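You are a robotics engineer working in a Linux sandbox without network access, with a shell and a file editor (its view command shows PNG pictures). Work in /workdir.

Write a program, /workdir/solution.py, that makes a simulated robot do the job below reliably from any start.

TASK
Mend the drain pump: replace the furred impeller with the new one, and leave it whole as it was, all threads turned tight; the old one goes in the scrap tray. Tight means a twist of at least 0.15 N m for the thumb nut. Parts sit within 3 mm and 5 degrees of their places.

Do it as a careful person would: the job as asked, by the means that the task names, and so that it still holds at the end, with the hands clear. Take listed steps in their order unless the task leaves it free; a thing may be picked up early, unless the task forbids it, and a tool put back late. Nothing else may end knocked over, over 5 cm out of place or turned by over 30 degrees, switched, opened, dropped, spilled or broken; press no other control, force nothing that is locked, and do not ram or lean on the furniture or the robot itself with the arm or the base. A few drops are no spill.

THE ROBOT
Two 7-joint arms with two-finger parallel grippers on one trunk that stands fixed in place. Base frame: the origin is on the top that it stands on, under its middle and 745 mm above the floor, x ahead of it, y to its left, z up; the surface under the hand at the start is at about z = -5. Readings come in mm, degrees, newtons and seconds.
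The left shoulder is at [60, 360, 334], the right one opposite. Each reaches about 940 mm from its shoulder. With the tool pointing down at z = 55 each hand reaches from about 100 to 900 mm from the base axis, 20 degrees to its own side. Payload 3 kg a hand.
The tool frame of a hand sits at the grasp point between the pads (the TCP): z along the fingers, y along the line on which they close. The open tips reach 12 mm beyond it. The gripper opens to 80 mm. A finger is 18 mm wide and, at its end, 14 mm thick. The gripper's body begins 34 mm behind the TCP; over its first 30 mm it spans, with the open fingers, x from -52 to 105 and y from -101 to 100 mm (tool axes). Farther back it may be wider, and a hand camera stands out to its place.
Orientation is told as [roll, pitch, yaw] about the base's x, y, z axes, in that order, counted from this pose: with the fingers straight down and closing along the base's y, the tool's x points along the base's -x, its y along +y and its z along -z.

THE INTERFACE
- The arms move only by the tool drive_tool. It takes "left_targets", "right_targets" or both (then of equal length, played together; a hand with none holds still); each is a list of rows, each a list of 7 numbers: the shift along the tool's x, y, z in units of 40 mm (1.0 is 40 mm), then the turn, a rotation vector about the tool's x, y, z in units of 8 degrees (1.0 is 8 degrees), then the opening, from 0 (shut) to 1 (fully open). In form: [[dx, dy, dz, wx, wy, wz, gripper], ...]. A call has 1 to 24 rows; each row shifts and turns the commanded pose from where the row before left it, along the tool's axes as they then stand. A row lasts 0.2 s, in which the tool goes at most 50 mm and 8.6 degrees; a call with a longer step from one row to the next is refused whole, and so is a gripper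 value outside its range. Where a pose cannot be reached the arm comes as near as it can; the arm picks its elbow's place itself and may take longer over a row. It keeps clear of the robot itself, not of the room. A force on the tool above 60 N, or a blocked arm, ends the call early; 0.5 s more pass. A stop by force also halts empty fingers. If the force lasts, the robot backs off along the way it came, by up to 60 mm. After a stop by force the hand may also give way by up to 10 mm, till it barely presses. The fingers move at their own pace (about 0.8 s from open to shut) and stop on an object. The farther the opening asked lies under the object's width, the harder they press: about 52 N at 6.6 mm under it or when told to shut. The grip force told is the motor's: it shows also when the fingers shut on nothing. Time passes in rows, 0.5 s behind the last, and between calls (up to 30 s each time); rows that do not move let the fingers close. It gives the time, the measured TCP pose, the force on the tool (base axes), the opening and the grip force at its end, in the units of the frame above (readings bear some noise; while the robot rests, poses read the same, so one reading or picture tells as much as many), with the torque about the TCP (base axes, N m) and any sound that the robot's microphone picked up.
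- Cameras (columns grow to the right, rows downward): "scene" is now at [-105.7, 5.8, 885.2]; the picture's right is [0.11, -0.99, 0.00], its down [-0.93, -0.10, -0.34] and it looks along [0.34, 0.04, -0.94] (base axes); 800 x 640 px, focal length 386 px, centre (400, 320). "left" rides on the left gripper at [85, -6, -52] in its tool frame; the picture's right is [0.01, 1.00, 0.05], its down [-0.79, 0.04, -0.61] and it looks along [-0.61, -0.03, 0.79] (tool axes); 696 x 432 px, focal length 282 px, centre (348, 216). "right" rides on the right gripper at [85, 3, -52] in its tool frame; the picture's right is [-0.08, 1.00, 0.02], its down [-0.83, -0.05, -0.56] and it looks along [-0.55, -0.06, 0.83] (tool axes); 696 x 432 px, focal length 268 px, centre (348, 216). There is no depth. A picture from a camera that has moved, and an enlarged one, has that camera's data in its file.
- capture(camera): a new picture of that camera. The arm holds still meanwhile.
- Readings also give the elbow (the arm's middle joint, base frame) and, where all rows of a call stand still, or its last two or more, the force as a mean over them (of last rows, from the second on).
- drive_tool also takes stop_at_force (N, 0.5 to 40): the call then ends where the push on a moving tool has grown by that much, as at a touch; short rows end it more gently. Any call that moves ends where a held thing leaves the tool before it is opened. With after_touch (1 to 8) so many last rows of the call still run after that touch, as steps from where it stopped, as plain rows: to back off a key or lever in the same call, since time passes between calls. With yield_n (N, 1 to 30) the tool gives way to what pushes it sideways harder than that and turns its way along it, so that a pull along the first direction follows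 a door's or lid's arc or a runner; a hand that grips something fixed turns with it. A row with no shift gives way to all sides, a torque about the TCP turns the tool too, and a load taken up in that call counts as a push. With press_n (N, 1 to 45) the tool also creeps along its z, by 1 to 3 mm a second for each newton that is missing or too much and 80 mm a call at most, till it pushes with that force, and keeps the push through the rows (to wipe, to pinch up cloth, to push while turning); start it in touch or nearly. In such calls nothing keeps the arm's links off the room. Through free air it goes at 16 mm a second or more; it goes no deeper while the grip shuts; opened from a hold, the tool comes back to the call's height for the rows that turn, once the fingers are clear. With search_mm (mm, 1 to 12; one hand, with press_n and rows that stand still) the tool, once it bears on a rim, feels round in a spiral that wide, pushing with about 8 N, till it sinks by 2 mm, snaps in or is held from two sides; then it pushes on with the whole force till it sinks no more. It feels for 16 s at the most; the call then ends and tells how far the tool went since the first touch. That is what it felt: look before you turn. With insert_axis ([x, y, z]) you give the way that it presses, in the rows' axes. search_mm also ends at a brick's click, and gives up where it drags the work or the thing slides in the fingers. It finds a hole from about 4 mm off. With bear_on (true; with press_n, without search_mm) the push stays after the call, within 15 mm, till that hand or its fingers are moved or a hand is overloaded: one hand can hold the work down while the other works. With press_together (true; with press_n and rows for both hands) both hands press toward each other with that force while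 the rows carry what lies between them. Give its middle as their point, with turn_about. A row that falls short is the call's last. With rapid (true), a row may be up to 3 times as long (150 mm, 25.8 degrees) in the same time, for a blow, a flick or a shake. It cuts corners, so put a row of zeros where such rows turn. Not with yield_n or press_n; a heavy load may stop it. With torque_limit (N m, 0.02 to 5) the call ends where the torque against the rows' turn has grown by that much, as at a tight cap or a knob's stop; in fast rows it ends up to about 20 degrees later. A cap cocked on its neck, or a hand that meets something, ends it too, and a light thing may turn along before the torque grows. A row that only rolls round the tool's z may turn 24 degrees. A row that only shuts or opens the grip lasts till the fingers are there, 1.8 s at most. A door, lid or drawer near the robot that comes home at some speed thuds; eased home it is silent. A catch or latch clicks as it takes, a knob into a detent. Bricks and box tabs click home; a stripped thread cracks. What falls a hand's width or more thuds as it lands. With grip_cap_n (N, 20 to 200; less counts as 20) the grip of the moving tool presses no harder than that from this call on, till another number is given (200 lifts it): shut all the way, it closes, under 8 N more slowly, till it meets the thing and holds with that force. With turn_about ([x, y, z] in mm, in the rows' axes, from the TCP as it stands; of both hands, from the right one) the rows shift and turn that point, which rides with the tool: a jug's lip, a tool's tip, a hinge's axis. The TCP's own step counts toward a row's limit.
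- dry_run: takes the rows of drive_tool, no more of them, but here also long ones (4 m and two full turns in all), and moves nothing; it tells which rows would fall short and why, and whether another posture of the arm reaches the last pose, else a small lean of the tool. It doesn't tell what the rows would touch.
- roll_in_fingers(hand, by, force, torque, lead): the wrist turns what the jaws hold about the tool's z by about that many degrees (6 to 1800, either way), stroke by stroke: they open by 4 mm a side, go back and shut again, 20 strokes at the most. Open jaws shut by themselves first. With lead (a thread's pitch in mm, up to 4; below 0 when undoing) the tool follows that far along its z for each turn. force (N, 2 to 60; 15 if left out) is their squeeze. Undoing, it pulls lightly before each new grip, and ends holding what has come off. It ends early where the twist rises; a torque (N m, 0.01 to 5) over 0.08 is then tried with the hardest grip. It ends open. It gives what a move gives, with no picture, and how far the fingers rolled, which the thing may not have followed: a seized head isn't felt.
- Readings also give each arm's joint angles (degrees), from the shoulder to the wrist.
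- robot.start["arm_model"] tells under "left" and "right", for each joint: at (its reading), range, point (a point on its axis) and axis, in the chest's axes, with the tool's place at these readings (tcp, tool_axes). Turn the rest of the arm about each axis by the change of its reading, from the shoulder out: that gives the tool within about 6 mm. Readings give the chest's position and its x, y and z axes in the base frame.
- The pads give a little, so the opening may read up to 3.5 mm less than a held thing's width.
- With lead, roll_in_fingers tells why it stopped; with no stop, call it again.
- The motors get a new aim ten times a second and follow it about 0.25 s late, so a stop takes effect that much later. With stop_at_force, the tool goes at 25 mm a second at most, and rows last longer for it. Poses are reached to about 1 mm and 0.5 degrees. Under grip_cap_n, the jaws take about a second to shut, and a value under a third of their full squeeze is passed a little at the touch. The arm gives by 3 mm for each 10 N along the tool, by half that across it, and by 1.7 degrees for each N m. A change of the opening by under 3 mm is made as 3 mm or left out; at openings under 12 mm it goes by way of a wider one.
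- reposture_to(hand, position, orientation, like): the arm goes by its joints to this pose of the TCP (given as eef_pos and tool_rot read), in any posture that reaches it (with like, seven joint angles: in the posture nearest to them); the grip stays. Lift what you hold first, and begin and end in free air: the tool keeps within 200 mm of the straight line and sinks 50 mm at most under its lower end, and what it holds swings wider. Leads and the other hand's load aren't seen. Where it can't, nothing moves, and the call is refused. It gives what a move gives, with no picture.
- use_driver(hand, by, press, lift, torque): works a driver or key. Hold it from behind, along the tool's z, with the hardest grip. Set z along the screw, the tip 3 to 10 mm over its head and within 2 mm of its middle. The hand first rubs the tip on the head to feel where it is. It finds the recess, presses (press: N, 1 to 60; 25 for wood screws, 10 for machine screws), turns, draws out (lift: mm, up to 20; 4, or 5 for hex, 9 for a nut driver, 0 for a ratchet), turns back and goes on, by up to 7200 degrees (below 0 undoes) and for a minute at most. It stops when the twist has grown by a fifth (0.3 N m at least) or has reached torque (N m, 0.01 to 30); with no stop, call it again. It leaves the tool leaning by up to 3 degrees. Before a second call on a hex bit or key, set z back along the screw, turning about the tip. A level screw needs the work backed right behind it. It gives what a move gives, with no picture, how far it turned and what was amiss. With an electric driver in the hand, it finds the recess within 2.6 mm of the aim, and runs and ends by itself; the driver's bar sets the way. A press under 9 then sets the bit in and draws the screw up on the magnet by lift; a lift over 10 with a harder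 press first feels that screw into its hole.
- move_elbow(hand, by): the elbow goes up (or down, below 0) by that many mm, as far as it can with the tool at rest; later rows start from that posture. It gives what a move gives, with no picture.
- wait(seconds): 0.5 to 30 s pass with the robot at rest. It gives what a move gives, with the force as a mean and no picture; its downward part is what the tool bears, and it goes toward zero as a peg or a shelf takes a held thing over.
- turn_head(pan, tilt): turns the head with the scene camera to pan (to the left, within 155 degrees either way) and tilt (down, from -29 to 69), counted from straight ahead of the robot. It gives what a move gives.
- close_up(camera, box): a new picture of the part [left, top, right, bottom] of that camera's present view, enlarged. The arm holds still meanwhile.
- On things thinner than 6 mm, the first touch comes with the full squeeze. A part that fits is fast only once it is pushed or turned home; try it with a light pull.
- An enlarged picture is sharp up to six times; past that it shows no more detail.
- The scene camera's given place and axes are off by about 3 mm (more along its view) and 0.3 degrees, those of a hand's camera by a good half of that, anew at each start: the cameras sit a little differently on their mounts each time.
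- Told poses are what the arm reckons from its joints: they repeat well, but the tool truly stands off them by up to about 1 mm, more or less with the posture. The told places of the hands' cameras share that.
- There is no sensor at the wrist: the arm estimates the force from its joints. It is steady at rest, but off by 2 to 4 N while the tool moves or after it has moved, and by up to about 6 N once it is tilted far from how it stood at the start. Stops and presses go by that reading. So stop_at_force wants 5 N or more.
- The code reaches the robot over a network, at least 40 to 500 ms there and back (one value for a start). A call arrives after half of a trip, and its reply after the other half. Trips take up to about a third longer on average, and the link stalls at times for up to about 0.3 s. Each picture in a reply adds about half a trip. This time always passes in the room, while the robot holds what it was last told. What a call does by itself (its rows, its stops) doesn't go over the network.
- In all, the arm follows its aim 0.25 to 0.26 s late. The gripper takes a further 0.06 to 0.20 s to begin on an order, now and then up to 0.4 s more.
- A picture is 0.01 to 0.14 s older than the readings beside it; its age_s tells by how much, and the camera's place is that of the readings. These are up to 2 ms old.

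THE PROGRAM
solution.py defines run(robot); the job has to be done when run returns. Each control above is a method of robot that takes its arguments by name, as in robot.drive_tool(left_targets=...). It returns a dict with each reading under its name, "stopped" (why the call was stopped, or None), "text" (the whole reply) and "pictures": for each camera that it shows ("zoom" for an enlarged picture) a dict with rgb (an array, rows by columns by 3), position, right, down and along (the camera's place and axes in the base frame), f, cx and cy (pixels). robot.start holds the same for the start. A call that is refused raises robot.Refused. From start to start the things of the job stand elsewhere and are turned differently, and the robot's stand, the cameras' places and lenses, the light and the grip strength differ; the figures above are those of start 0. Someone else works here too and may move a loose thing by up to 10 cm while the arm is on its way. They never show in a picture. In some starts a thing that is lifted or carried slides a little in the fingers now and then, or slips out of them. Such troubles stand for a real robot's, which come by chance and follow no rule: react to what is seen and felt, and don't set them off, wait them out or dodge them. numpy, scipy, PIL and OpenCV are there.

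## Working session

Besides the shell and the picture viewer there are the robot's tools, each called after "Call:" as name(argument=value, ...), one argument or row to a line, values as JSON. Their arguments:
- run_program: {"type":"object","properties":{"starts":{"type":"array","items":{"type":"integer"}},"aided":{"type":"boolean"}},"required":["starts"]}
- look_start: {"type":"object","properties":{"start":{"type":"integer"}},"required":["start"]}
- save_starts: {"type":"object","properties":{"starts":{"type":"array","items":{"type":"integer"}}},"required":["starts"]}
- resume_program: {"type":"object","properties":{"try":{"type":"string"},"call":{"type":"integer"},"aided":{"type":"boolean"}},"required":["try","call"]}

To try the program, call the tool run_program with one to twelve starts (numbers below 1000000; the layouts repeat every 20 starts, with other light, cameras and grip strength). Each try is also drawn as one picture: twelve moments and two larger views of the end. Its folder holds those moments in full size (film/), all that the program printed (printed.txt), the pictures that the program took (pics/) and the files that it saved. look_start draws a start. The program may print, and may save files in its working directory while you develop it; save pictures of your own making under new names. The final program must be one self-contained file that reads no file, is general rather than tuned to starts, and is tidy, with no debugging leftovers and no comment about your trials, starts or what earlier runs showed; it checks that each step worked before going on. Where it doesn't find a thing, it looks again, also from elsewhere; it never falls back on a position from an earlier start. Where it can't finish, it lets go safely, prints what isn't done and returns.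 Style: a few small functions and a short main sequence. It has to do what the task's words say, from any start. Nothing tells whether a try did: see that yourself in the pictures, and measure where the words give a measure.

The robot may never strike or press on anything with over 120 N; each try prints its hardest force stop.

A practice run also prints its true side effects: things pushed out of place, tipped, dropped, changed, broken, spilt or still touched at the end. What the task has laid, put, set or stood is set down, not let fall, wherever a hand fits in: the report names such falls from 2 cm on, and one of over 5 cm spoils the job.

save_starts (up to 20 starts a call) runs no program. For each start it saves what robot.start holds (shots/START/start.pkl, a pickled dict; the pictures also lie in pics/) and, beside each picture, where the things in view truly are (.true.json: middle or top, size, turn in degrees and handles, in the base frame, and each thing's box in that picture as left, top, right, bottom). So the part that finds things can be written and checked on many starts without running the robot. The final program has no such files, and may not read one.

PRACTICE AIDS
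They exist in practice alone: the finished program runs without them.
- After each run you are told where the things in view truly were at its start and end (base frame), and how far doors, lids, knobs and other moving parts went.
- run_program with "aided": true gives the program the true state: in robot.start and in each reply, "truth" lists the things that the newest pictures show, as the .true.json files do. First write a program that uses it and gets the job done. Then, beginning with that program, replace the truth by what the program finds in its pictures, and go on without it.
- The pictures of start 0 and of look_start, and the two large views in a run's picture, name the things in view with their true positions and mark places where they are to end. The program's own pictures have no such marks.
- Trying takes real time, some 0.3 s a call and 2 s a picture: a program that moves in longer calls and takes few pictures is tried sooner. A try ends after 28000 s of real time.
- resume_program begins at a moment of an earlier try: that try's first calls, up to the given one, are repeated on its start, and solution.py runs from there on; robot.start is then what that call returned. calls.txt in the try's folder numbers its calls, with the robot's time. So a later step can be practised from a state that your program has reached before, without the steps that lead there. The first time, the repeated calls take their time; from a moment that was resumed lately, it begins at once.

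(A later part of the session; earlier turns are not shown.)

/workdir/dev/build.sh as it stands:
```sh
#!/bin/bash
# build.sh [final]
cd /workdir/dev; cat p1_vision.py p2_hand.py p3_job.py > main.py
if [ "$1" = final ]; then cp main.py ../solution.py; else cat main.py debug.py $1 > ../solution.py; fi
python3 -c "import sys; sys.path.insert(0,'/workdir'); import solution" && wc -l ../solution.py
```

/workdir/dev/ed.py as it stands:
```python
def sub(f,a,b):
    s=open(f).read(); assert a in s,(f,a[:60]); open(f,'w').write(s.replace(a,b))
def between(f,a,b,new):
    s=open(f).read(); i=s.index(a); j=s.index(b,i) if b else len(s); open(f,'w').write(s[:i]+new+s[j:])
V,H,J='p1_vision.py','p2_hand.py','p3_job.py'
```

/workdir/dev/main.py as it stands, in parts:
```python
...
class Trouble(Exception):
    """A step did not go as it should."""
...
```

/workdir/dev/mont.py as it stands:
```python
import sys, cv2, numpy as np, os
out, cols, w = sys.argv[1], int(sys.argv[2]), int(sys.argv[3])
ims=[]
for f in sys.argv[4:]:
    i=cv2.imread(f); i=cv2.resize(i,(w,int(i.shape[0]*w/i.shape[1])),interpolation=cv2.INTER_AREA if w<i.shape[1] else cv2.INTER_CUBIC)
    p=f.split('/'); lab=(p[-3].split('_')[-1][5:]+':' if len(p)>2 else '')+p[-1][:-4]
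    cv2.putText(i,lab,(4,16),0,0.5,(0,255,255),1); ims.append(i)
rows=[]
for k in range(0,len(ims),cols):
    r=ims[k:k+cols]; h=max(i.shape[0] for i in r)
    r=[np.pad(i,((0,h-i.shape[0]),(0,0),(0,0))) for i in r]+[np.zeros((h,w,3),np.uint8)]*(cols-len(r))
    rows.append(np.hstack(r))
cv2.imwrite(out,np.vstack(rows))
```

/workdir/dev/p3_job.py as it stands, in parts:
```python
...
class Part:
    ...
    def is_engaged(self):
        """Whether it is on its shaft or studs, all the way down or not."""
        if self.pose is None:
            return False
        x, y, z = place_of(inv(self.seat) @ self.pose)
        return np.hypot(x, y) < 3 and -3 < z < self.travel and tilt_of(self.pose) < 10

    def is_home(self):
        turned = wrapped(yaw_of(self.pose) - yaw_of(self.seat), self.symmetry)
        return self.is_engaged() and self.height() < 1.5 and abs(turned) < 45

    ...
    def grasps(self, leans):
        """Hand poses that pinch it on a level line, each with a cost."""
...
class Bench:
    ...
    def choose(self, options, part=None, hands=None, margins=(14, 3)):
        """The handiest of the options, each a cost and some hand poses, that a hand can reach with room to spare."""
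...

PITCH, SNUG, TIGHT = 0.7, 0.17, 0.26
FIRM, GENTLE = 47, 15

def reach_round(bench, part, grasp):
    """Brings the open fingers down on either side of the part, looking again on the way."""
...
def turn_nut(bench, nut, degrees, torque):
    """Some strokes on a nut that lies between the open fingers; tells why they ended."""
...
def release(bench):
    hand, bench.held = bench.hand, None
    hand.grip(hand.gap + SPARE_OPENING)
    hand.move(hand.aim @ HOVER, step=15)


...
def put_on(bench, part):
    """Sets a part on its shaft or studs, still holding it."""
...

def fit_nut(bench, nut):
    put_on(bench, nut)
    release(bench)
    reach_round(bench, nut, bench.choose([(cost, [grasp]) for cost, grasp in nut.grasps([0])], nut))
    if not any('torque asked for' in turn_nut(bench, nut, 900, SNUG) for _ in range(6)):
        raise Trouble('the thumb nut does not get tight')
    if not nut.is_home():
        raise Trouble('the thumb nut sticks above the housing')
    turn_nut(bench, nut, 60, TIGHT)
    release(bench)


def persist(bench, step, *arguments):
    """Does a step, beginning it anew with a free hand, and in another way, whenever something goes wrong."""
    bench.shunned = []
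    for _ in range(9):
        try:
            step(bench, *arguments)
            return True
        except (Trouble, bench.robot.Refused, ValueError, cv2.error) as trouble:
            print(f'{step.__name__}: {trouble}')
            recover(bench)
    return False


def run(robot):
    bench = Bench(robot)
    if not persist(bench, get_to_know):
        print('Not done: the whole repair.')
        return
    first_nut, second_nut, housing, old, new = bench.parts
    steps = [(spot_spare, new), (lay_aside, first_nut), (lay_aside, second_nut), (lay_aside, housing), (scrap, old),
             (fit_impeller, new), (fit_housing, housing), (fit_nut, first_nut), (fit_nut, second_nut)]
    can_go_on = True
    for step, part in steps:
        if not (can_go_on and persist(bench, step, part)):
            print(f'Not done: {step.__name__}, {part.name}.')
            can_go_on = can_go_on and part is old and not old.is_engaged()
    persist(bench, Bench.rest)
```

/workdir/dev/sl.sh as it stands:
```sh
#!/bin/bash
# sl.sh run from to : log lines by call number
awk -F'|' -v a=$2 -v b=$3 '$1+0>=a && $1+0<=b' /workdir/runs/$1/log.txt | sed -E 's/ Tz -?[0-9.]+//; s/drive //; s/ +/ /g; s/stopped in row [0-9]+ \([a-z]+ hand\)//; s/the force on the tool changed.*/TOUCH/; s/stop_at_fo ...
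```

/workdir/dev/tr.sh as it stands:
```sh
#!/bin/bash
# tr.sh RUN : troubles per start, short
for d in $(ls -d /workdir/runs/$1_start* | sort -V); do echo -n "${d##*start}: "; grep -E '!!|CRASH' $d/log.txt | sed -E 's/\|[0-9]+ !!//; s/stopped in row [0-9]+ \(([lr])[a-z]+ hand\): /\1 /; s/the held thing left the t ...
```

```bash
cd /workdir/dev; cat > /tmp/e.py <<'E'
from ed import *
sub(J,"PITCH, SNUG, TIGHT = 0.7, 0.17, 0.26\n","PITCH = 0.7\nSNUG, TIGHT_ENOUGH = 0.14, (0.26, 0.2, 0.16)\n")
between(J,"def fit_nut(","def persist(",'''def fit_nut(bench, nut):
    """Runs a nut down and tightens it, with the greatest twist that the pads bear without slipping."""
    put_on(bench, nut)
    release(bench)
    reach_round(bench, nut, bench.choose([(cost, [grasp]) for cost, grasp in nut.grasps([0])], nut))
    if not any('torque asked for' in turn_nut(bench, nut, 900, SNUG) for _ in range(6)) or not nut.is_home():
        raise Trouble('the thumb nut does not run down to the housing')
    if not any('torque asked for' in turn_nut(bench, nut, 90, twist) for twist in TIGHT_ENOUGH):
        raise Trouble('the thumb nut does not get tight')
    release(bench)


''')
sub(J,"can_go_on and part is old and not old.is_engaged()","can_go_on and (step is fit_nut or (step is scrap and not old.is_engaged()))")
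E
PYTHONPATH=.:$PYTHONPATH python3 /tmp/e.py; ./build.sh
cat > nuts.sh <<'E'
#!/bin/bash
# nuts.sh RUN : tightening calls per start (S = torque stop)
for d in $(ls -d /workdir/runs/$1_start* | sort -V); do echo -n "${d##*start}: "; grep -E "roll_ .*'by': (90|900)\}" $d/log.txt | sed -E "s/.*'by': ([0-9]+).*j\[[^]]*\] (.{0,3}).* ([-0-9]+)\.0.*$/\1:\2\3/; s/the/S/" | tr '\n' ' '; echo; done
E
chmod +x nuts.sh
```

```text
1212 ../solution.py
```

Call:
run_program(
  starts=[110,112,114,115,116,117,118,119,121,127,133,137],
  aided=false,
)

```text
start 110: the program ran to its end; ended at 1252 s after 423 calls; force stops 0; side effects: none; picture: runs/039_start110/film.png
truly, at the start (base frame, mm): new impeller middle [379.0, -89.0, 7.0], turned 17.0 degrees; pump housing middle [304.0, 64.0, 84.0], turned -84.0 degrees; thumb nut middle [313.0, 113.0, 95.0], turned 120.0 degrees; thumb nut middle [322.0, 18.0, 96.0], turned -142.0 degrees; scrap tray top [259.0, -141.0, 1.0], turned -53.0 degrees; leaflet middle [569.0, 73.0, 137.0], turned -81.0 degrees
truly, at the end (base frame, mm): pump housing middle [304.0, 64.0, 84.0], turned -84.0 degrees; thumb nut middle [313.0, 113.0, 95.0], turned 161.0 degrees; thumb nut middle [322.0, 18.0, 95.0], turned 72.0 degrees; furred impeller middle [259.0, -138.0, 11.0], turned -113.0 degrees; scrap tray top [259.0, -141.0, 1.0], turned -53.0 degrees

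start 112: the program ran to its end; ended at 1152 s after 405 calls; force stops 0; side effects: none; picture: runs/039_start112/film.png
truly, at the start (base frame, mm): new impeller middle [87.0, 167.0, 8.0], turned -123.0 degrees; pump housing middle [299.0, 188.0, 86.0], turned -90.0 degrees; thumb nut middle [313.0, 235.0, 96.0], turned -90.0 degrees; thumb nut middle [312.0, 141.0, 96.0], turned -90.0 degrees; scrap tray top [301.0, -52.0, 2.0], turned 177.0 degrees; leaflet middle [609.0, 85.0, 128.0], turned -83.0 degrees
truly, at the end (base frame, mm): pump housing middle [299.0, 188.0, 86.0], turned -90.0 degrees; thumb nut middle [313.0, 235.0, 97.0], turned -132.0 degrees; thumb nut middle [312.0, 141.0, 96.0], turned 179.0 degrees; furred impeller middle [302.0, -54.0, 12.0], turned -93.0 degrees; scrap tray top [301.0, -52.0, 2.0], turned 177.0 degrees

start 114: the program ran to its end; ended at 1456 s after 553 calls; force stops 0; side effects: none; picture: runs/039_start114/film.png
truly, at the start (base frame, mm): new impeller middle [316.0, -285.0, 4.0], turned 68.0 degrees; pump housing middle [292.0, 46.0, 82.0], turned -89.0 degrees; thumb nut middle [305.0, 94.0, 93.0], turned 166.0 degrees; thumb nut middle [306.0, -1.0, 93.0], turned 24.0 degrees; scrap tray top [437.0, -247.0, -2.0], turned -78.0 degrees; leaflet middle [622.0, 63.0, 128.0], turned -94.0 degrees; scrap tray middle [437.0, -247.0, 7.0], turned -78.0 degrees
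truly, at the end (base frame, mm): pump housing middle [293.0, 46.0, 81.0], turned -89.0 degrees; thumb nut middle [305.0, 94.0, 92.0], turned -136.0 degrees; thumb nut middle [306.0, -1.0, 92.0], turned 10.0 degrees; furred impeller middle [436.0, -246.0, 8.0], turned -138.0 degrees; scrap tray top [437.0, -247.0, -2.0], turned -78.0 degrees

start 115: the program ran to its end; ended at 1247 s after 429 calls; force stops 0; side effects: none; picture: runs/039_start115/film.png
truly, at the start (base frame, mm): new impeller middle [310.0, -80.0, 0.0], turned -132.0 degrees; pump housing middle [278.0, 91.0, 81.0], turned -96.0 degrees; thumb nut middle [297.0, 139.0, 93.0], turned 33.0 degrees; thumb nut middle [287.0, 41.0, 92.0], turned -96.0 degrees; scrap tray top [198.0, -96.0, -6.0], turned -163.0 degrees; leaflet middle [537.0, 36.0, 114.0], turned -86.0 degrees
truly, at the end (base frame, mm): pump housing middle [279.0, 91.0, 81.0], turned -95.0 degrees; thumb nut middle [297.0, 139.0, 92.0], turned 48.0 degrees; thumb nut middle [287.0, 41.0, 92.0], turned 105.0 degrees; furred impeller middle [198.0, -94.0, 4.0], turned -103.0 degrees; scrap tray top [198.0, -96.0, -6.0], turned -163.0 degrees

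start 116: the program ran to its end; ended at 1518 s after 465 calls; force stops 0; side effects: none; picture: runs/039_start116/film.png
truly, at the start (base frame, mm): new impeller middle [208.0, -44.0, 2.0], turned 92.0 degrees; pump housing middle [276.0, 81.0, 79.0], turned -93.0 degrees; thumb nut middle [293.0, 128.0, 90.0], turned 1.0 degrees; thumb nut middle [287.0, 33.0, 90.0], turned 18.0 degrees; scrap tray top [320.0, -155.0, -4.0], turned 128.0 degrees; leaflet middle [578.0, 53.0, 133.0], turned -91.0 degrees; scrap tray middle [320.0, -155.0, 4.0], turned 128.0 degrees
truly, at the end (base frame, mm): pump housing middle [276.0, 81.0, 79.0], turned -93.0 degrees; thumb nut middle [293.0, 128.0, 90.0], turned -171.0 degrees; thumb nut middle [287.0, 33.0, 90.0], turned -3.0 degrees; furred impeller middle [319.0, -155.0, 6.0], turned -112.0 degrees; scrap tray top [320.0, -155.0, -4.0], turned 128.0 degrees

start 117: the program ran to its end; ended at 1626 s after 425 calls; force stops 0; side effects: none; picture: runs/039_start117/film.png
truly, at the start (base frame, mm): new impeller middle [150.0, 2.0, 3.0], turned 23.0 degrees; pump housing middle [191.0, 166.0, 79.0], turned -89.0 degrees; thumb nut middle [203.0, 212.0, 91.0], turned -126.0 degrees; thumb nut middle [205.0, 120.0, 90.0], turned -153.0 degrees; scrap tray top [260.0, -49.0, -3.0], turned 26.0 degrees; leaflet middle [489.0, 84.0, 119.0], turned -89.0 degrees
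truly, at the end (base frame, mm): pump housing middle [191.0, 166.0, 79.0], turned -89.0 degrees; thumb nut middle [203.0, 212.0, 89.0], turned 151.0 degrees; thumb nut middle [205.0, 120.0, 89.0], turned 93.0 degrees; furred impeller middle [262.0, -50.0, 7.0], turned -93.0 degrees; scrap tray top [260.0, -49.0, -3.0], turned 26.0 degrees

start 118: the program ran to its end; ended at 1274 s after 403 calls; force stops 0; side effects: none; picture: runs/039_start118/film.png
truly, at the start (base frame, mm): new impeller middle [288.0, -66.0, 3.0], turned 20.0 degrees; pump housing middle [317.0, 138.0, 79.0], turned -86.0 degrees; thumb nut middle [327.0, 186.0, 90.0], turned -60.0 degrees; thumb nut middle [333.0, 93.0, 90.0], turned -86.0 degrees; scrap tray top [388.0, -82.0, -3.0], turned 110.0 degrees; leaflet middle [571.0, 232.0, 134.0], turned -71.0 degrees; scrap tray middle [388.0, -82.0, 6.0], turned 110.0 degrees
truly, at the end (base frame, mm): pump housing middle [317.0, 138.0, 79.0], turned -86.0 degrees; thumb nut middle [327.0, 186.0, 90.0], turned 122.0 degrees; thumb nut middle [333.0, 93.0, 90.0], turned 86.0 degrees; furred impeller middle [385.0, -81.0, 7.0], turned -100.0 degrees; scrap tray top [388.0, -82.0, -3.0], turned 110.0 degrees; leaflet middle [571.0, 232.0, 134.0], turned -71.0 degrees

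start 119: the program ran to its end; ended at 1973 s after 731 calls; force stops 0; side effects: none; picture: runs/039_start119/film.png
truly, at the start (base frame, mm): new impeller middle [152.0, -76.0, 3.0], turned -101.0 degrees; pump housing middle [231.0, 77.0, 80.0], turned -97.0 degrees; thumb nut middle [249.0, 122.0, 92.0], turned -148.0 degrees; thumb nut middle [238.0, 29.0, 90.0], turned -97.0 degrees; scrap tray top [282.0, -162.0, -3.0], turned -50.0 degrees; leaflet middle [503.0, 118.0, 123.0], turned -77.0 degrees; scrap tray middle [282.0, -162.0, 6.0], turned -50.0 degrees
truly, at the end (base frame, mm): pump housing middle [230.0, 77.0, 80.0], turned -97.0 degrees; thumb nut middle [249.0, 122.0, 91.0], turned -68.0 degrees; thumb nut middle [238.0, 29.0, 91.0], turned 59.0 degrees; furred impeller middle [282.0, -161.0, 7.0], turned -110.0 degrees; scrap tray top [282.0, -163.0, -3.0], turned -50.0 degrees; leaflet middle [517.0, 123.0, 123.0], turned -75.0 degrees

start 121: the program ran to its end; ended at 3038 s after 5392 calls; force stops 0; side effects: none; picture: runs/039_start121/film.png
truly, at the start (base frame, mm): new impeller middle [280.0, -134.0, 2.0], turned 69.0 degrees; pump housing middle [293.0, -24.0, 79.0], turned -97.0 degrees; thumb nut middle [312.0, 22.0, 90.0], turned -97.0 degrees; thumb nut middle [301.0, -73.0, 91.0], turned 28.0 degrees; scrap tray top [286.0, -319.0, -4.0], turned 28.0 degrees; leaflet middle [590.0, 10.0, 134.0], turned -101.0 degrees; scrap tray middle [286.0, -319.0, 4.0], turned 28.0 degrees
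truly, at the end (base frame, mm): pump housing middle [292.0, -25.0, 79.0], turned -97.0 degrees; thumb nut middle [133.0, 299.0, -2.0], turned 60.0 degrees; thumb nut middle [301.0, -73.0, 90.0], turned 87.0 degrees; furred impeller middle [286.0, -317.0, 6.0], turned -92.0 degrees; scrap tray top [286.0, -319.0, -4.0], turned 28.0 degrees

start 127: the program ran to its end; ended at 1212 s after 448 calls; force stops 0; side effects: none; picture: runs/039_start127/film.png
truly, at the start (base frame, mm): new impeller middle [80.0, -139.0, 1.0], turned 11.0 degrees; pump housing middle [225.0, 21.0, 81.0], turned -90.0 degrees; thumb nut middle [239.0, 71.0, 93.0], turned -108.0 degrees; thumb nut middle [239.0, -28.0, 94.0], turned -143.0 degrees; scrap tray top [342.0, -145.0, -5.0], turned 116.0 degrees; leaflet middle [546.0, -31.0, 123.0], turned -98.0 degrees; scrap tray middle [342.0, -145.0, 3.0], turned 116.0 degrees
truly, at the end (base frame, mm): pump housing middle [225.0, 21.0, 81.0], turned -90.0 degrees; thumb nut middle [239.0, 71.0, 93.0], turned 33.0 degrees; thumb nut middle [239.0, -28.0, 93.0], turned 157.0 degrees; furred impeller middle [342.0, -145.0, 5.0], turned -123.0 degrees; scrap tray top [342.0, -145.0, -5.0], turned 116.0 degrees

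start 133: the program ran to its end; ended at 1459 s after 508 calls; force stops 0; side effects: none; picture: runs/039_start133/film.png
truly, at the start (base frame, mm): new impeller middle [156.0, -171.0, 3.0], turned -130.0 degrees; pump housing middle [177.0, 26.0, 85.0], turned -84.0 degrees; thumb nut middle [186.0, 77.0, 97.0], turned -169.0 degrees; thumb nut middle [196.0, -21.0, 96.0], turned -84.0 degrees; scrap tray top [293.0, -180.0, -3.0], turned -103.0 degrees; leaflet middle [510.0, 58.0, 123.0], turned -90.0 degrees; scrap tray middle [293.0, -180.0, 6.0], turned -103.0 degrees
truly, at the end (base frame, mm): pump housing middle [177.0, 26.0, 84.0], turned -84.0 degrees; thumb nut middle [186.0, 77.0, 96.0], turned 105.0 degrees; thumb nut middle [196.0, -21.0, 96.0], turned 172.0 degrees; furred impeller middle [294.0, -179.0, 7.0], turned -103.0 degrees; scrap tray top [293.0, -180.0, -3.0], turned -103.0 degrees

start 137: the program ran to its end; ended at 1669 s after 491 calls; force stops 0; side effects: none; picture: runs/039_start137/film.png
truly, at the start (base frame, mm): new impeller middle [150.0, 2.0, 3.0], turned 23.0 degrees; pump housing middle [191.0, 166.0, 79.0], turned -89.0 degrees; thumb nut middle [203.0, 212.0, 91.0], turned -126.0 degrees; thumb nut middle [205.0, 120.0, 90.0], turned -153.0 degrees; scrap tray top [260.0, -49.0, -3.0], turned 26.0 degrees; leaflet middle [489.0, 84.0, 119.0], turned -89.0 degrees; scrap tray middle [260.0, -49.0, 6.0], turned 26.0 degrees
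truly, at the end (base frame, mm): pump housing middle [191.0, 165.0, 79.0], turned -89.0 degrees; thumb nut middle [203.0, 212.0, 89.0], turned 143.0 degrees; thumb nut middle [205.0, 120.0, 89.0], turned -146.0 degrees; furred impeller middle [259.0, -50.0, 7.0], turned -94.0 degrees; scrap tray top [260.0, -49.0, -3.0], turned 26.0 degrees
```

```bash
cd /workdir; dev/tr.sh 039 | cut -c1-500; dev/nuts.sh 039
```

```text
110: 
112: 
114: ; 330 fit_impeller: new impeller cannot be taken squarely
115: 
116: ; 59 r SLIP
117: 
118: 
119: ; 100 r SLIP; 143 fingers did not close squarely on nut+; 177 r SLIP; 423 fit_impeller: new impeller is not to be seen+
121: ; 416 fit_nut: r SLIP+++; 1255 fit_nut: no hand has room to grip nut+++++++; 5388 Not done: fit_nut, nut.
127: 
133: ; 146 r SLIP
137: 
110: 900:900 900:900 900:S299 90:S36 900:900 900:900 900:S220 90:S17 
112: 900:900 900:900 900:S236 90:S2 900:900 900:900 900:S175 90:S17 
114: 900:900 900:900 900:S669 90:S2 900:900 900:900 900:S622 90:S27 
115: 900:900 900:900 900:S144 90:S17 900:900 900:900 900:S83 90:S17 
116: 900:900 900:900 900:S325 90:S2 900:900 900:900 900:S279 90:90 90:S18 
117: 900:900 900:900 900:S442 90:S2 900:553 900:460 900:420 900:420 900:S364 90:S18 
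118: 900:900 900:900 900:S709 90:S1 900:900 900:900 900:S674 90:S17 
119: 900:900 900:900 900:S411 90:S2 900:900 900:900 900:S401 90:S17 
121: 900:900 900:900 900:S352 90:S2 
127: 900:900 900:900 900:S402 90:S2 900:900 900:900 900:S361 90:S37 
133: 900:900 900:900 900:S275 90:S2 900:900 900:900 900:S207 90:90 90:S2 
137: 900:900 900:900 900:S442 90:S2 900:550 900:592 900:900 900:S142 90:S27 
```

```bash
cd /workdir; dev/sl.sh 039_start121 395 1260 | grep -E ' m[0-9]|==|!!|held thing|dry' | cut -c1-170 | awk '/dry/{if(d++>0)next} !/dry/{if(d>1)print "   ("d" dry)"; d=0} {print}' | head -60
```

```text
398|907 m67 housing 0.80 [305.3 -25.9 53.8]y-6.5t0.4 d[-0.2 0.2 -0.3] c0.38
398|907 == fit_nut thumb nut seat [300.1 -73.9 83.3]y-6.6t0.0 k=0.9996 table=-9.5 real=1394
403|916 m68 thumb n 0.75 [400.4 -120.1 -9.5]y120.5t0.4 d[0.1 0.1 -0.2] c0.95
407|919 m69 thumb n 0.74 [399.9 -120.5 -8.8]y120.3t0.5 d[-0.5 -0.4 0.8] c0.94
410|922 m70 thumb n 0.77 [399.9 -120.4 -8.4]y120.3t0.3 d[-0.0 0.1 0.4] c0.90
413|925 m71 thumb n(held) 0.75 [398.9 -121.2 7.1]y126.1t0.6 d[-0.4 -0.7 -0.0] c0.80
416|930 * r [364.8 -102.9 145.1] [-0.2 -0.2 19.7] F[-0 -1 0] gap 0.0 : the held thing left the tool heard: thud
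416|930 !! fit_nut: : the held thing left the tool
423|936 m72 thumb n 0.43 [299.8 -85.5 94.0]y157.0t90.4 d[-0.3 -11.6 6.7] c-0.16
427|952 m73 thumb n 0.45 [308.0 -23.4 80.4]y40.0t14.8 d[4.7 22.7 -2.9] c0.01
438|988 m74 thumb n 0.07 [292.5 -92.2 82.6]y50.1t96.0 d[-4.4 9.5 -0.7] c-0.00
452|1026 m75 thumb n 0.79 [405.6 -101.7 3.1]y10.1t179.1 d[1.6 0.3 12.6] c0.95
453|1026 m76 thumb n 0.78 [405.6 -101.7 3.0]y-9.6t179.1 d[-0.0 -0.0 -0.0] c0.96
457|1042 m77 thumb n 0.76 [405.8 -101.6 3.2]y-9.5t179.1 d[0.2 0.1 0.1] c0.96
463|1056 m78 thumb n 0.69 [405.2 -101.9 3.8]y-0.4t178.6 d[-0.6 -0.3 0.6] c0.94
466|1059 m79 thumb n 0.66 [405.2 -102.0 3.9]y0.6t179.1 d[0.0 -0.1 0.1] c0.89
469|1062 m80 thumb n(held) 0.67 [402.0 -102.3 18.4]y-5.5t178.9 d[0.2 0.2 0.0] c0.82
472|1070 * r [374.5 7.8 108.0] [-0.1 -9.4 17.4] F[-0 -2 0] gap 0.0 : the held thing left the tool 
472|1070 !! fit_nut: : the held thing left the tool
489|1098 m81 thumb n 0.74 [418.9 19.9 -10.2]y20.2t1.1 d[-0.1 0.9 -0.7] c0.96
490|1098 m82 thumb n 0.77 [418.9 19.8 -10.1]y0.1t1.2 d[-0.0 -0.1 0.1] c0.95
494|1117 m83 thumb n 0.79 [418.6 19.5 -9.2]y19.7t0.3 d[-0.3 -0.3 0.9] c0.94
500|1129 m84 thumb n 0.85 [418.3 19.8 -9.2]y-0.5t0.3 d[-0.4 0.3 -0.0] c0.86
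503|1132 m85 thumb n 0.84 [417.8 20.0 -9.0]y-0.6t0.2 d[-0.5 0.2 0.2] c0.84
506|1135 m86 thumb n(held) 0.84 [418.7 19.8 6.5]y-5.8t0.2 d[0.6 -0.1 0.3] c0.77
509|1143 * r [403.9 -89.4 105.3] [-0.2 0.0 41.6] F[-0 3 1] gap 0.0 : the held thing left the tool heard: thud
509|1143 !! fit_nut: : the held thing left the tool
516|1151 m87 thumb n 0.51 [290.1 -68.5 77.2]y174.3t65.7 d[-10.0 5.4 -10.1] c0.00
521|1174 m88 thumb n 0.48 [317.1 -33.8 77.9]y0.3t7.6 d[13.9 12.3 -5.4] c-0.07
532|1210 m89 thumb n 0.06 [293.0 -91.5 87.8]y57.0t101.6 d[-3.9 10.2 4.5] c-0.00
546|1248 m90 thumb n 0.81 [404.4 -81.6 -10.0]y19.7t0.4 d[-0.6 0.4 -0.5] c0.96
547|1248 m91 thumb n 0.81 [404.3 -81.7 -9.9]y19.4t0.5 d[-0.1 -0.1 0.1] c0.96
551|1269 m92 thumb n 0.80 [404.3 -81.6 -9.8]y-0.5t0.5 d[0.0 0.1 0.1] c0.96
556|1278 m93 thumb n 0.82 [403.8 -81.2 -9.1]y-0.3t0.6 d[-0.5 0.4 0.7] c0.92
559|1282 m94 thumb n 0.76 [403.4 -80.4 -9.3]y-0.0t2.3 d[-0.4 0.8 -0.1] c0.87
562|1284 m95 thumb n(held) 0.81 [403.6 -81.1 6.3]y-0.2t0.1 d[0.3 -1.2 0.6] c0.81
568|1299 m96 thumb n(held) 0.80 [190.3 60.1 -8.8]y-39.2t0.6 d[0.2 -0.3 -0.1] c0.86
576|1307 m97 thumb n 0.77 [190.7 60.5 -9.3]y-35.0t0.4 d[0.4 0.4 -0.5] c0.95
580|1309 m98 thumb n 0.78 [190.7 60.6 -9.4]y-25.3t0.2 d[0.0 0.0 -0.0] c0.94
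586|1315 m99 thumb n 0.74 [190.3 60.5 -8.8]y-44.8t0.2 d[-0.3 -0.1 0.6] c0.93
589|1318 m100 thumb n 0.83 [190.3 60.3 -8.8]y-45.8t0.4 d[-0.1 -0.2 0.0] c0.93
592|1321 m101 thumb n(held) 0.77 [190.7 60.5 6.5]y-51.1t0.3 d[0.6 0.6 -0.3] c0.87
597|1329 m102 thumb n(held) 0.75 [300.4 -73.4 112.1]y47.5t0.6 d[0.1 -0.1 0.2] c0.77
599|1331 m103 thumb n(held) 0.74 [300.6 -73.4 99.8]y47.5t0.3 d[0.4 -0.0 0.0] c0.77
601|1333 m104 thumb n(held) 0.75 [300.3 -74.3 99.5]y47.0t0.3 d[-0.3 -0.0 -0.3] c0.75
603|1335 m105 thumb n(held) 0.75 [300.1 -73.1 92.9]y47.4t0.2 d[-0.0 0.2 0.2] c0.75
605|1342 m106 thumb n(held) 0.69 [300.5 -72.9 88.4]y58.8t0.3 d[0.7 -0.3 0.1] c0.65
618|1369 m107 thumb n 0.77 [300.7 -73.5 88.6]y53.5t0.6 d[0.2 -0.7 0.1] c0.92
621|1372 m108 thumb n 0.70 [300.8 -73.6 88.3]y53.2t0.2 d[0.1 -0.1 -0.3] c0.90
624|1426 m109 thumb n 0.71 [300.2 -72.4 86.3]y53.3t0.2 d[-0.5 1.2 -2.0] c0.80
627|1488 m110 thumb n 0.71 [300.6 -72.7 84.5]y53.4t0.2 d[0.4 -0.3 -1.8] c0.86
630|1525 m111 thumb n 0.77 [300.2 -72.8 83.5]y52.7t0.1 d[-0.4 -0.1 -1.0] c0.81
633|1539 m112 thumb n 0.77 [300.2 -72.4 83.6]y52.7t0.2 d[0.0 0.4 0.2] c0.79
635|1542 == fit_nut thumb nut seat [311.1 21.4 83.3]y-6.6t0.0 k=0.9996 table=-9.5 real=2238
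648|1568 m113 thumb n 0.77 [310.4 120.6 -9.4]y128.7t0.4 d[-0.1 -0.1 0.0] c0.94
654|1573 m114 thumb n 0.78 [310.1 120.2 -8.9]y128.2t0.4 d[-0.4 -0.4 0.5] c0.93
657|1576 m115 thumb n 0.78 [310.1 120.1 -8.6]y128.1t0.3 d[0.0 -0.1 0.2] c0.90
660|1579 m116 thumb n(held) 0.74 [310.0 120.3 6.2]y128.7t0.4 d[0.5 0.4 0.1] c0.85
663|1583 * r [309.5 111.5 145.3] [0.0 0.0 55.1] F[-1 2 1] gap 0.0 : the held thing left the tool heard: thud, thud
663|1583 !! fit_nut: : the held thing left the tool
```

```bash
cd /workdir; dev/sl.sh 039_start114 195 375 | grep -E ' m[0-9]|==|!!|held thing|dry' | cut -c1-130 | awk '/dry/{if(d++>0)next} !/dry/{if(d>1)print "   ("d" dry)"; d=0} {print}' | awk 'NR%2==1 || /!!|==|dry/' | head -30; echo; dev/sl.sh 039_start117 395 420 j | cut -c1-170 | grep -v ' m[0-9]'
```

```text
195|601 == fit_impeller new impeller seat [305.8 45.7 58.8]y0.7t0.0 k=0.9938 table=-6.8 real=876
210|631 m36 new imp 0.86 [315.9 -287.0 -6.8]y38.6t0.7 d[3.1 -4.7 0.0] c0.97
219|639 m38 new imp 0.85 [315.2 -287.2 -6.5]y38.4t0.7 d[-0.7 -0.4 0.3] c0.97
225|646 m40 new imp(held) 0.81 [315.5 -287.4 9.2]y38.6t0.2 d[0.7 -0.6 -0.6] c0.92
248|690 m42 new imp 0.03 [468.0 67.3 -4.8]y120.1t0.8 d[7.6 7.2 1.6] c0.00
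264|718 m44 new imp 0.85 [404.3 17.9 -7.2]y30.5t0.0 d[0.1 -0.0 -0.1] c0.96
273|756 m46 new imp 0.82 [404.8 17.7 -7.1]y30.3t0.4 d[0.4 -0.1 -0.3] c0.96
282|767 m48 new imp 0.77 [404.0 17.0 -6.7]y30.4t0.0 d[-0.3 0.1 -0.1] c0.93
291|781 m50 new imp(held) 0.79 [430.7 62.0 -6.3]y119.9t0.6 d[0.2 -0.2 0.7] c0.92
302|791 m52 new imp 0.83 [430.4 61.7 -6.5]y120.0t0.6 d[-0.0 -0.0 0.1] c0.96
311|799 m54 new imp 0.85 [430.6 61.5 -6.5]y119.9t0.5 d[-0.1 -0.1 0.5] c0.95
317|806 m56 new imp(held) 0.79 [432.3 65.0 8.1]y119.9t0.5 d[0.6 0.3 -0.5] c0.93
330|827 m58 new imp 0.85 [250.8 180.6 -6.8]y119.9t0.4 d[-0.1 -0.2 -0.5] c0.96
330|827 !! fit_impeller: the new impeller cannot be taken squarely
337|833 m59 new imp 0.90 [250.7 180.2 -7.2]y119.9t0.3 d[-0.2 -0.3 -0.4] c0.97
344|841 m61 new imp 0.83 [250.7 180.9 -6.5]y119.9t0.2 d[-0.4 -0.2 0.1] c0.93
352|852 m63 new imp(held) 0.75 [305.9 46.2 90.8]y120.8t0.5 d[-0.1 0.4 -0.4] c0.91
356|857 m65 new imp(held) 0.75 [306.1 45.9 79.7]y120.7t0.2 d[-0.1 0.0 0.2] c0.91
360|866 m67 new imp(held) 0.76 [306.0 47.2 59.3]y120.9t0.7 d[-0.1 -0.0 0.1] c0.91

395|1257 r [204.4 213.3 138.8] [0.4 0.1 61.2] F[-1 0 -2] gap 33.8 j[64 23 12 118 -7 39 19] 
396|1258 r [203.4 213.5 137.2] [-0.1 0.0 76.5] F[-1 -0 0] gap 33.8 j[62 24 15 118 -9 39 6] 
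398|1260 r [203.5 213.5 130.6] [0.0 0.1 76.4] F[-1 1 0] gap 33.8 j[62 24 15 118 -10 38 6] 
399|1263 * r {'saf': 10} [203.7 213.8 102.7] [0.0 0.0 76.4] F[-0 1 1] gap 33.8 j[62 28 14 118 -11 35 7] 
401|1265 r [203.6 213.7 102.7] [0.0 0.1 76.4] F[-0 1 1] gap 33.8 j[62 28 14 118 -11 35 7] 
402|1325 * roll_ r {'by': 900} [203.1 212.8 100.7] [1.0 -0.2 62.5] F[-0 1 0] gap 32.3 j[58 28 18 119 -13 34 22] 553.0
404|1327 r [203.2 212.9 101.8] [-0.1 0.1 62.5] F[-0 0 -0] gap 32.3 j[58 28 18 118 -14 36 23] 
405|1393 * roll_ r {'by': 900} [203.0 213.1 101.4] [0.2 0.1 81.6] F[-1 -1 -0] gap 32.2 j[52 30 24 118 -19 36 7] 460.0
407|1395 r [203.2 213.1 100.3] [-0.3 0.0 81.6] F[-1 -0 -0] gap 32.2 j[53 30 23 118 -20 36 8] 
408|1457 * roll_ r {'by': 900} [203.2 212.7 99.8] [0.3 -0.2 80.5] F[-1 0 -0] gap 32.2 j[52 30 24 118 -20 36 9] 420.0
410|1459 r [203.2 214.5 99.7] [0.2 0.3 80.4] F[-1 -0 -0] gap 32.2 j[52 30 24 117 -20 37 9] 
411|1520 * roll_ r {'by': 900} [203.1 212.9 99.2] [0.5 -0.3 79.8] F[-0 1 -0] gap 32.0 j[51 30 25 118 -20 36 10] 420.0
413|1523 r [203.2 213.9 99.1] [-0.1 0.2 79.7] F[-1 0 -0] gap 32.0 j[52 30 24 117 -20 37 10] 
414|1591 * roll_ r {'by': 900} [203.0 212.6 99.2] [0.0 0.1 132.9] F[-1 1 1] gap 32.0 j[42 33 34 117 -30 39 -37] the twist at the wrist rose to the torque asked for 364.0
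416|1593 r [203.0 213.7 98.3] [0.0 0.1 132.9] F[-1 1 1] gap 32.0 j[42 33 34 117 -30 39 -37] 
417|1607 * roll_ r {'by': 90} [202.7 213.6 98.0] [0.0 -0.1 106.2] F[-1 1 1] gap 32.2 j[47 32 29 117 -25 37 -13] the twist at the wrist rose to the torque asked for 18.0
419|1609 r [202.7 213.6 98.0] [0.0 -0.1 106.1] F[-1 1 1] gap 43.1 j[47 32 29 117 -25 37 -13] 
420|1611 r [202.5 213.2 132.8] [0.0 -0.1 106.1] F[-0 1 -1] gap 43.1 j[45 27 32 118 -22 40 -15] 
420|1611 == rest k=0.9671 table=-7.0 real=2202
```

```bash
cd /workdir; dev/sl.sh 039_start121 663 1256 | grep -E ' m[0-9]|==|!!' | cut -c1-120; dev/sl.sh 039_start121 700 1256 | grep dry | sed -E 's/.*dry ([a-z]+) hand.*\(row [0-9]+: ([^;]*).*/\1 \2/' | sort | uniq -c | sort -rn | head; ls runs/039_start121/m1[12]*.jpg | tail -12 | tr '\n' ' '; python3 dev/mont.py /tmp/w3.png 2 696 runs/039_start121/m12[01].jpg runs/039_start121/film/$(ls runs/039_start121/film | tail -1)
```

```text
663|1583 !! fit_nut: : the held thing left the tool
670|1590 m117 thumb n 0.37 [312.5 9.7 87.0]y149.5t94.7 d[1.4 -11.8 -0.4] c0.01
674|1607 m118 thumb n 0.11 [322.1 39.0 74.0]y-60.9t41.5 d[7.9 -10.3 -9.4] c-0.00
678|1625 m119 thumb n 0.46 [305.4 -26.0 88.0]y-27.9t15.7 d[-2.5 -19.6 4.7] c0.03
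717|1670 m120 thumb n 0.67 [132.3 302.9 -14.3]y20.3t3.1 d[-2.7 4.9 -4.8] c0.86
718|1670 m121 thumb n 0.65 [132.3 302.9 -14.2]y20.6t2.9 d[-0.0 -0.1 0.1] c0.86
889|1754 m122 thumb n 0.64 [132.5 303.3 -14.8]y20.4t3.3 d[0.3 0.4 -0.5] c0.86
1255|1765 !! fit_nut: no hand has room to grip the thumb nut
    294 right the arm would meet the other arm
    241 right the arm would meet the robot's body
runs/039_start121/m118.jpg runs/039_start121/m119.jpg runs/039_start121/m120.jpg runs/039_start121/m121.jpg runs/039_start121/m122.jpg runs/039_start121/m123.jpg runs/039_start121/m124.jpg runs/039_start121/m125.jpg runs/039_start121/m126.jpg runs/039_start121/m127.jpg runs/039_start121/m128.jpg runs/039_start121/m129.jpg 
```

View /tmp/w3.png

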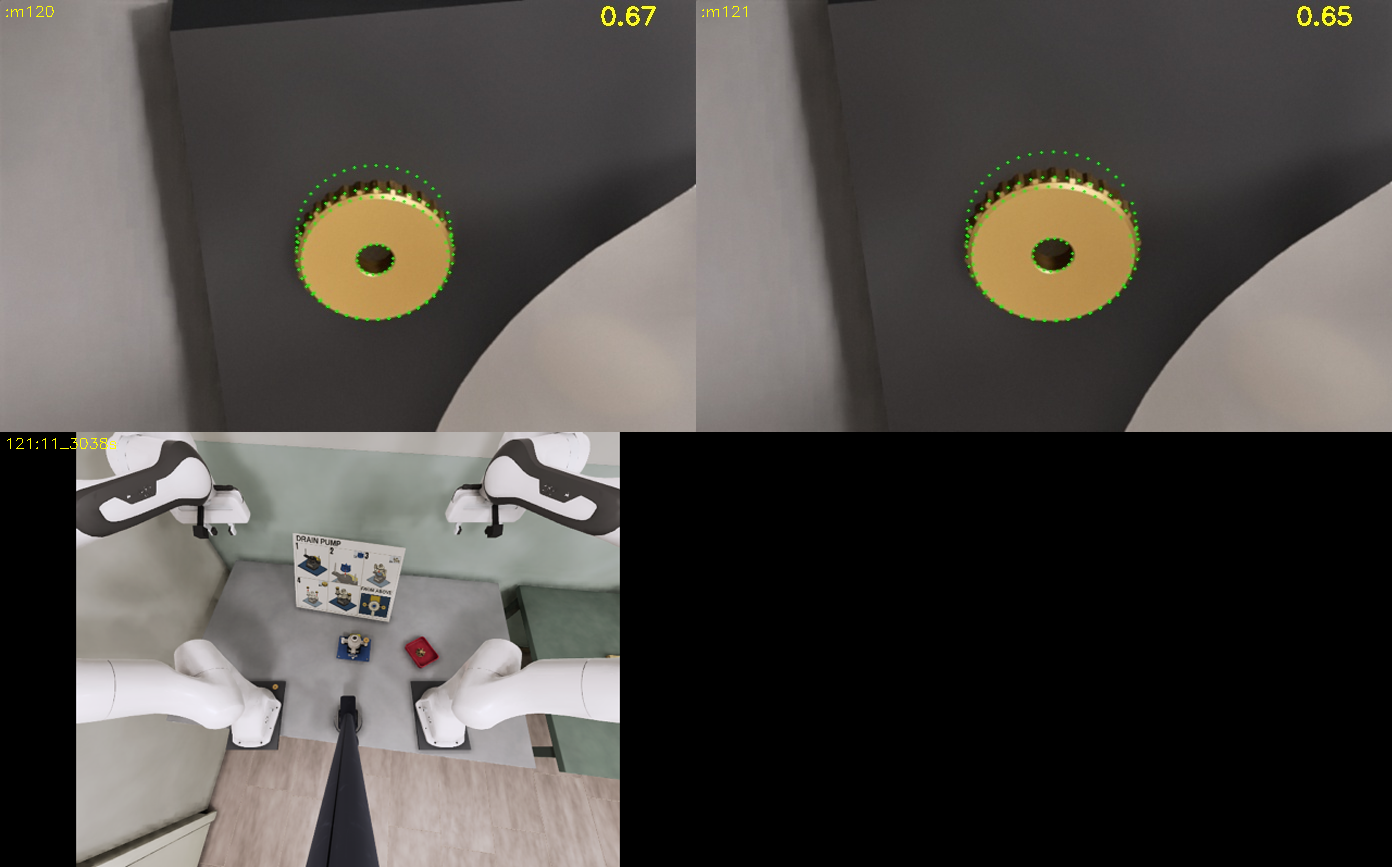

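```bash
cd /workdir; dev/sl.sh 039_start119 96 260 | grep -E ' m[0-9]|==|!!|TOUCH|held thing|saf' | cut -c1-125 | head -56
```

```text
97|477 m19 thumb n(held) 0.70 [249.5 121.3 112.9]y-6.2t0.5 d[0.0 0.2 -0.1] c0.87
100|484 * r [277.6 163.6 128.0] [0.2 -0.2 171.8] F[-1 -2 1] gap 0.0 : the held thing left the tool heard: thud
100|484 !! lay_aside: : the held thing left the tool
111|504 m20 thumb n 0.44 [238.0 113.3 93.5]y-21.9t89.8 d[-11.2 -8.3 4.9] c0.00
115|523 m21 thumb n 0.05 [247.0 137.0 80.1]y-179.2t76.7 d[-5.3 -12.5 -4.5] c0.00
119|543 m22 thumb n 0.46 [253.2 85.4 79.7]y10.3t7.9 d[7.2 -8.4 -4.8] c0.13
133|586 m23 thumb n 0.76 [402.7 68.0 6.1]y19.6t179.8 d[-0.3 2.0 12.3] c0.97
134|586 m24 thumb n 0.74 [402.8 68.1 6.0]y-9.8t179.8 d[0.1 0.0 -0.1] c0.97
139|610 m25 thumb n 0.71 [402.4 67.7 6.2]y-0.2t178.8 d[-0.4 -0.4 0.2] c0.93
141|614 * r {'saf': 10} [401.7 67.3 13.9] [-0.1 -12.9 30.0] F[0 0 0] gap 33.0 : TOUCH
142|614 m26 thumb n 0.70 [402.5 68.1 6.0]y0.2t179.0 d[0.1 0.3 -0.1] c0.95
143|616 !! lay_aside: the fingers did not close squarely on the thumb nut
151|625 m27 thumb n 0.75 [406.4 69.9 6.2]y-10.0t179.8 d[3.9 1.9 0.1] c0.97
156|633 m28 thumb n 0.68 [405.8 69.7 5.9]y-0.5t179.2 d[-0.7 -0.2 -0.3] c0.94
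158|637 * r {'saf': 10} [403.7 68.9 16.2] [-0.3 -28.5 29.8] F[0 -1 2] gap 33.0 : TOUCH
159|637 m29 thumb n 0.63 [405.9 69.8 6.2]y0.5t179.7 d[0.1 0.0 0.2] c0.93
160|639 !! lay_aside: the fingers did not close squarely on the thumb nut
168|649 m30 thumb n 0.76 [407.1 70.0 5.9]y-0.6t180.0 d[1.3 0.2 -0.2] c0.97
173|657 m31 thumb n 0.68 [406.7 69.8 5.9]y-0.7t179.1 d[-0.4 -0.2 -0.1] c0.94
175|661 * r {'saf': 10} [405.0 68.5 16.2] [-0.2 -27.9 30.1] F[-2 0 1] gap 32.4 : TOUCH
176|661 m32 thumb n 0.65 [406.5 70.0 5.9]y0.5t179.6 d[-0.1 0.2 -0.0] c0.93
177|664 * r [404.4 68.4 18.1] [-0.1 -27.8 30.1] F[-1 -2 2] gap 0.0 : the held thing left the tool 
177|664 !! lay_aside: : the held thing left the tool
185|673 m33 thumb n 0.75 [412.1 73.7 6.3]y-19.9t179.5 d[5.6 3.7 0.4] c0.97
190|681 m34 thumb n 0.77 [411.3 73.6 6.6]y-0.0t179.0 d[-0.9 -0.0 0.3] c0.94
192|685 * r {'saf': 10} [411.1 73.5 8.7] [0.0 0.1 15.1] F[-1 -1 2] gap 33.0 
193|685 m35 thumb n 0.74 [411.5 73.5 6.1]y0.8t179.1 d[0.3 -0.1 -0.4] c0.92
196|688 m36 thumb n(held) 0.75 [411.9 73.1 21.3]y6.3t178.2 d[0.4 -0.1 -0.4] c0.88
201|704 * r {'saf': 7} [489.3 -269.8 8.8] [-0.2 -0.1 -0.1] F[-1 1 2] gap 20.2 : TOUCH
202|704 m37 thumb n(held) 0.73 [490.1 -270.4 5.9]y-20.8t178.3 d[-0.0 -0.4 0.3] c0.92
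221|743 m38 thumb n 0.76 [490.4 -270.3 5.9]y10.4t179.2 d[1.9 1.5 12.0] c0.96
222|743 m39 thumb n 0.72 [490.3 -270.3 6.0]y0.3t179.2 d[-0.1 -0.0 0.1] c0.97
227|767 m40 thumb n 0.72 [490.1 -270.0 5.8]y0.5t178.9 d[-0.3 0.3 -0.1] c0.95
229|770 * r {'saf': 10} [490.1 -269.7 10.7] [-0.2 -28.1 90.0] F[-2 -2 0] gap 33.4 
230|770 m41 thumb n 0.56 [489.9 -269.7 5.8]y-0.1t179.3 d[-0.1 0.3 -0.1] c0.93
233|774 m42 thumb n(held) 0.64 [490.9 -277.3 19.5]y0.6t179.4 d[1.2 -0.7 0.2] c0.91
239|792 * r {'saf': 7} [461.0 -280.3 22.3] [0.0 58.1 -89.7] F[-0 -1 2] gap 19.8 
240|792 m43 thumb n(held) 0.44 [460.6 -275.7 24.3]y91.1t89.9 d[0.3 -0.3 1.9] c0.79
259|832 m44 thumb n 0.81 [461.2 -288.6 -6.6]y9.6t0.5 d[-0.8 1.4 -0.5] c0.97
260|832 m45 thumb n 0.81 [461.0 -288.6 -6.5]y9.7t0.6 d[-0.1 -0.0 0.1] c0.97
260|832 == lay_aside housing seat [244.0 75.1 55.7]y-6.4t0.0 k=0.9760 table=-6.2 real=1198
```

```bash
cd /workdir; dev/sl.sh 039_start119 370 540 | grep -E ' m[0-9]|==|!!|TOUCH|held thing|turn_' | cut -c1-125 | head -30
```

```text
371|1017 m62 new imp 0.80 [151.9 -75.3 -7.3]y48.9t0.2 d[-0.1 0.1 0.2] c0.77
374|1021 m63 new imp(held) 0.72 [152.0 -76.6 7.0]y49.0t0.4 d[-0.2 -1.4 -0.8] c0.75
379|1035 * l {'saf': 7} [369.4 -90.5 7.5] [-0.2 0.1 -30.1] F[-2 0 3] gap 36.6 : TOUCH
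380|1035 m64 new imp(held) 0.71 [368.8 -91.3 -7.2]y89.7t0.5 d[-1.3 0.6 0.8] c0.76
396|1068 m65 new imp 0.02 [380.9 -83.0 1.8]y89.4t2.0 d[12.1 8.3 8.9] c0.00
402|1083 turn_ r [505.3 -380.3 430.7] [0.2 -0.2 0.0] F[-1 -1 3] gap 80.0 
423|1113 !! fit_impeller: the new impeller is not to be seen
431|1130 turn_ r [505.1 -380.1 430.3] [0.0 -0.2 0.0] F[0 -2 2] gap 80.0 
452|1161 !! fit_impeller: the new impeller is not to be seen
460|1177 turn_ r [504.8 -379.9 430.1] [0.0 0.0 0.1] F[-1 -2 2] gap 80.0 
471|1200 m66 new imp 0.82 [501.3 485.9 -8.2]y31.9t0.2 d[1.6 5.7 -2.1] c0.79
472|1200 m67 new imp 0.82 [501.1 485.8 -7.8]y31.9t0.0 d[-0.1 -0.1 0.4] c0.79
477|1239 m68 new imp 0.79 [500.7 485.9 -7.5]y31.9t0.0 d[-0.4 0.1 0.3] c0.85
483|1251 m69 new imp 0.85 [501.5 486.9 -7.4]y31.9t0.2 d[0.8 1.0 0.1] c0.82
486|1255 m70 new imp 0.79 [501.4 487.3 -7.5]y31.9t0.6 d[-0.1 0.4 -0.2] c0.79
489|1260 m71 new imp(held) 0.80 [502.1 490.8 7.2]y31.7t0.3 d[1.5 0.1 -0.5] c0.74
495|1285 * l {'saf': 7} [371.6 -90.0 9.9] [0.2 13.3 -89.8] F[3 1 0] gap 36.5 : TOUCH
496|1285 m72 new imp(held) 0.77 [371.1 -89.6 -7.3]y-149.8t0.2 d[0.5 0.1 1.1] c0.74
512|1319 m73 new imp 0.83 [372.5 -90.0 -7.5]y-150.2t0.4 d[1.4 -0.4 -0.2] c0.84
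516|1323 m74 new imp 0.83 [372.1 -90.0 -7.1]y-150.0t0.4 d[-0.4 -0.0 0.3] c0.84
520|1327 m75 new imp 0.83 [372.5 -89.9 -7.1]y-150.1t0.7 d[0.3 0.1 -0.0] c0.83
523|1332 m76 new imp 0.78 [371.9 -89.9 -6.7]y-149.9t0.2 d[-0.6 -0.1 0.5] c0.77
526|1336 m77 new imp(held) 0.75 [372.8 -89.6 7.3]y-150.1t0.5 d[0.9 0.7 -0.9] c0.78
531|1346 m78 new imp(held) 0.71 [244.0 74.6 89.8]y-126.3t0.1 d[0.5 -0.3 0.1] c0.78
533|1349 m79 new imp(held) 0.70 [243.8 75.2 78.5]y-126.3t0.3 d[-0.3 -0.1 -0.5] c0.78
534|1353 * r {'saf': 7} [244.4 76.5 85.8] [0.4 -0.1 53.4] F[-1 3 0] gap 36.5 : TOUCH
535|1353 m80 new imp(held) 0.76 [244.6 76.1 70.1]y-126.3t0.3 d[-0.1 -0.4 0.9] c0.78
```

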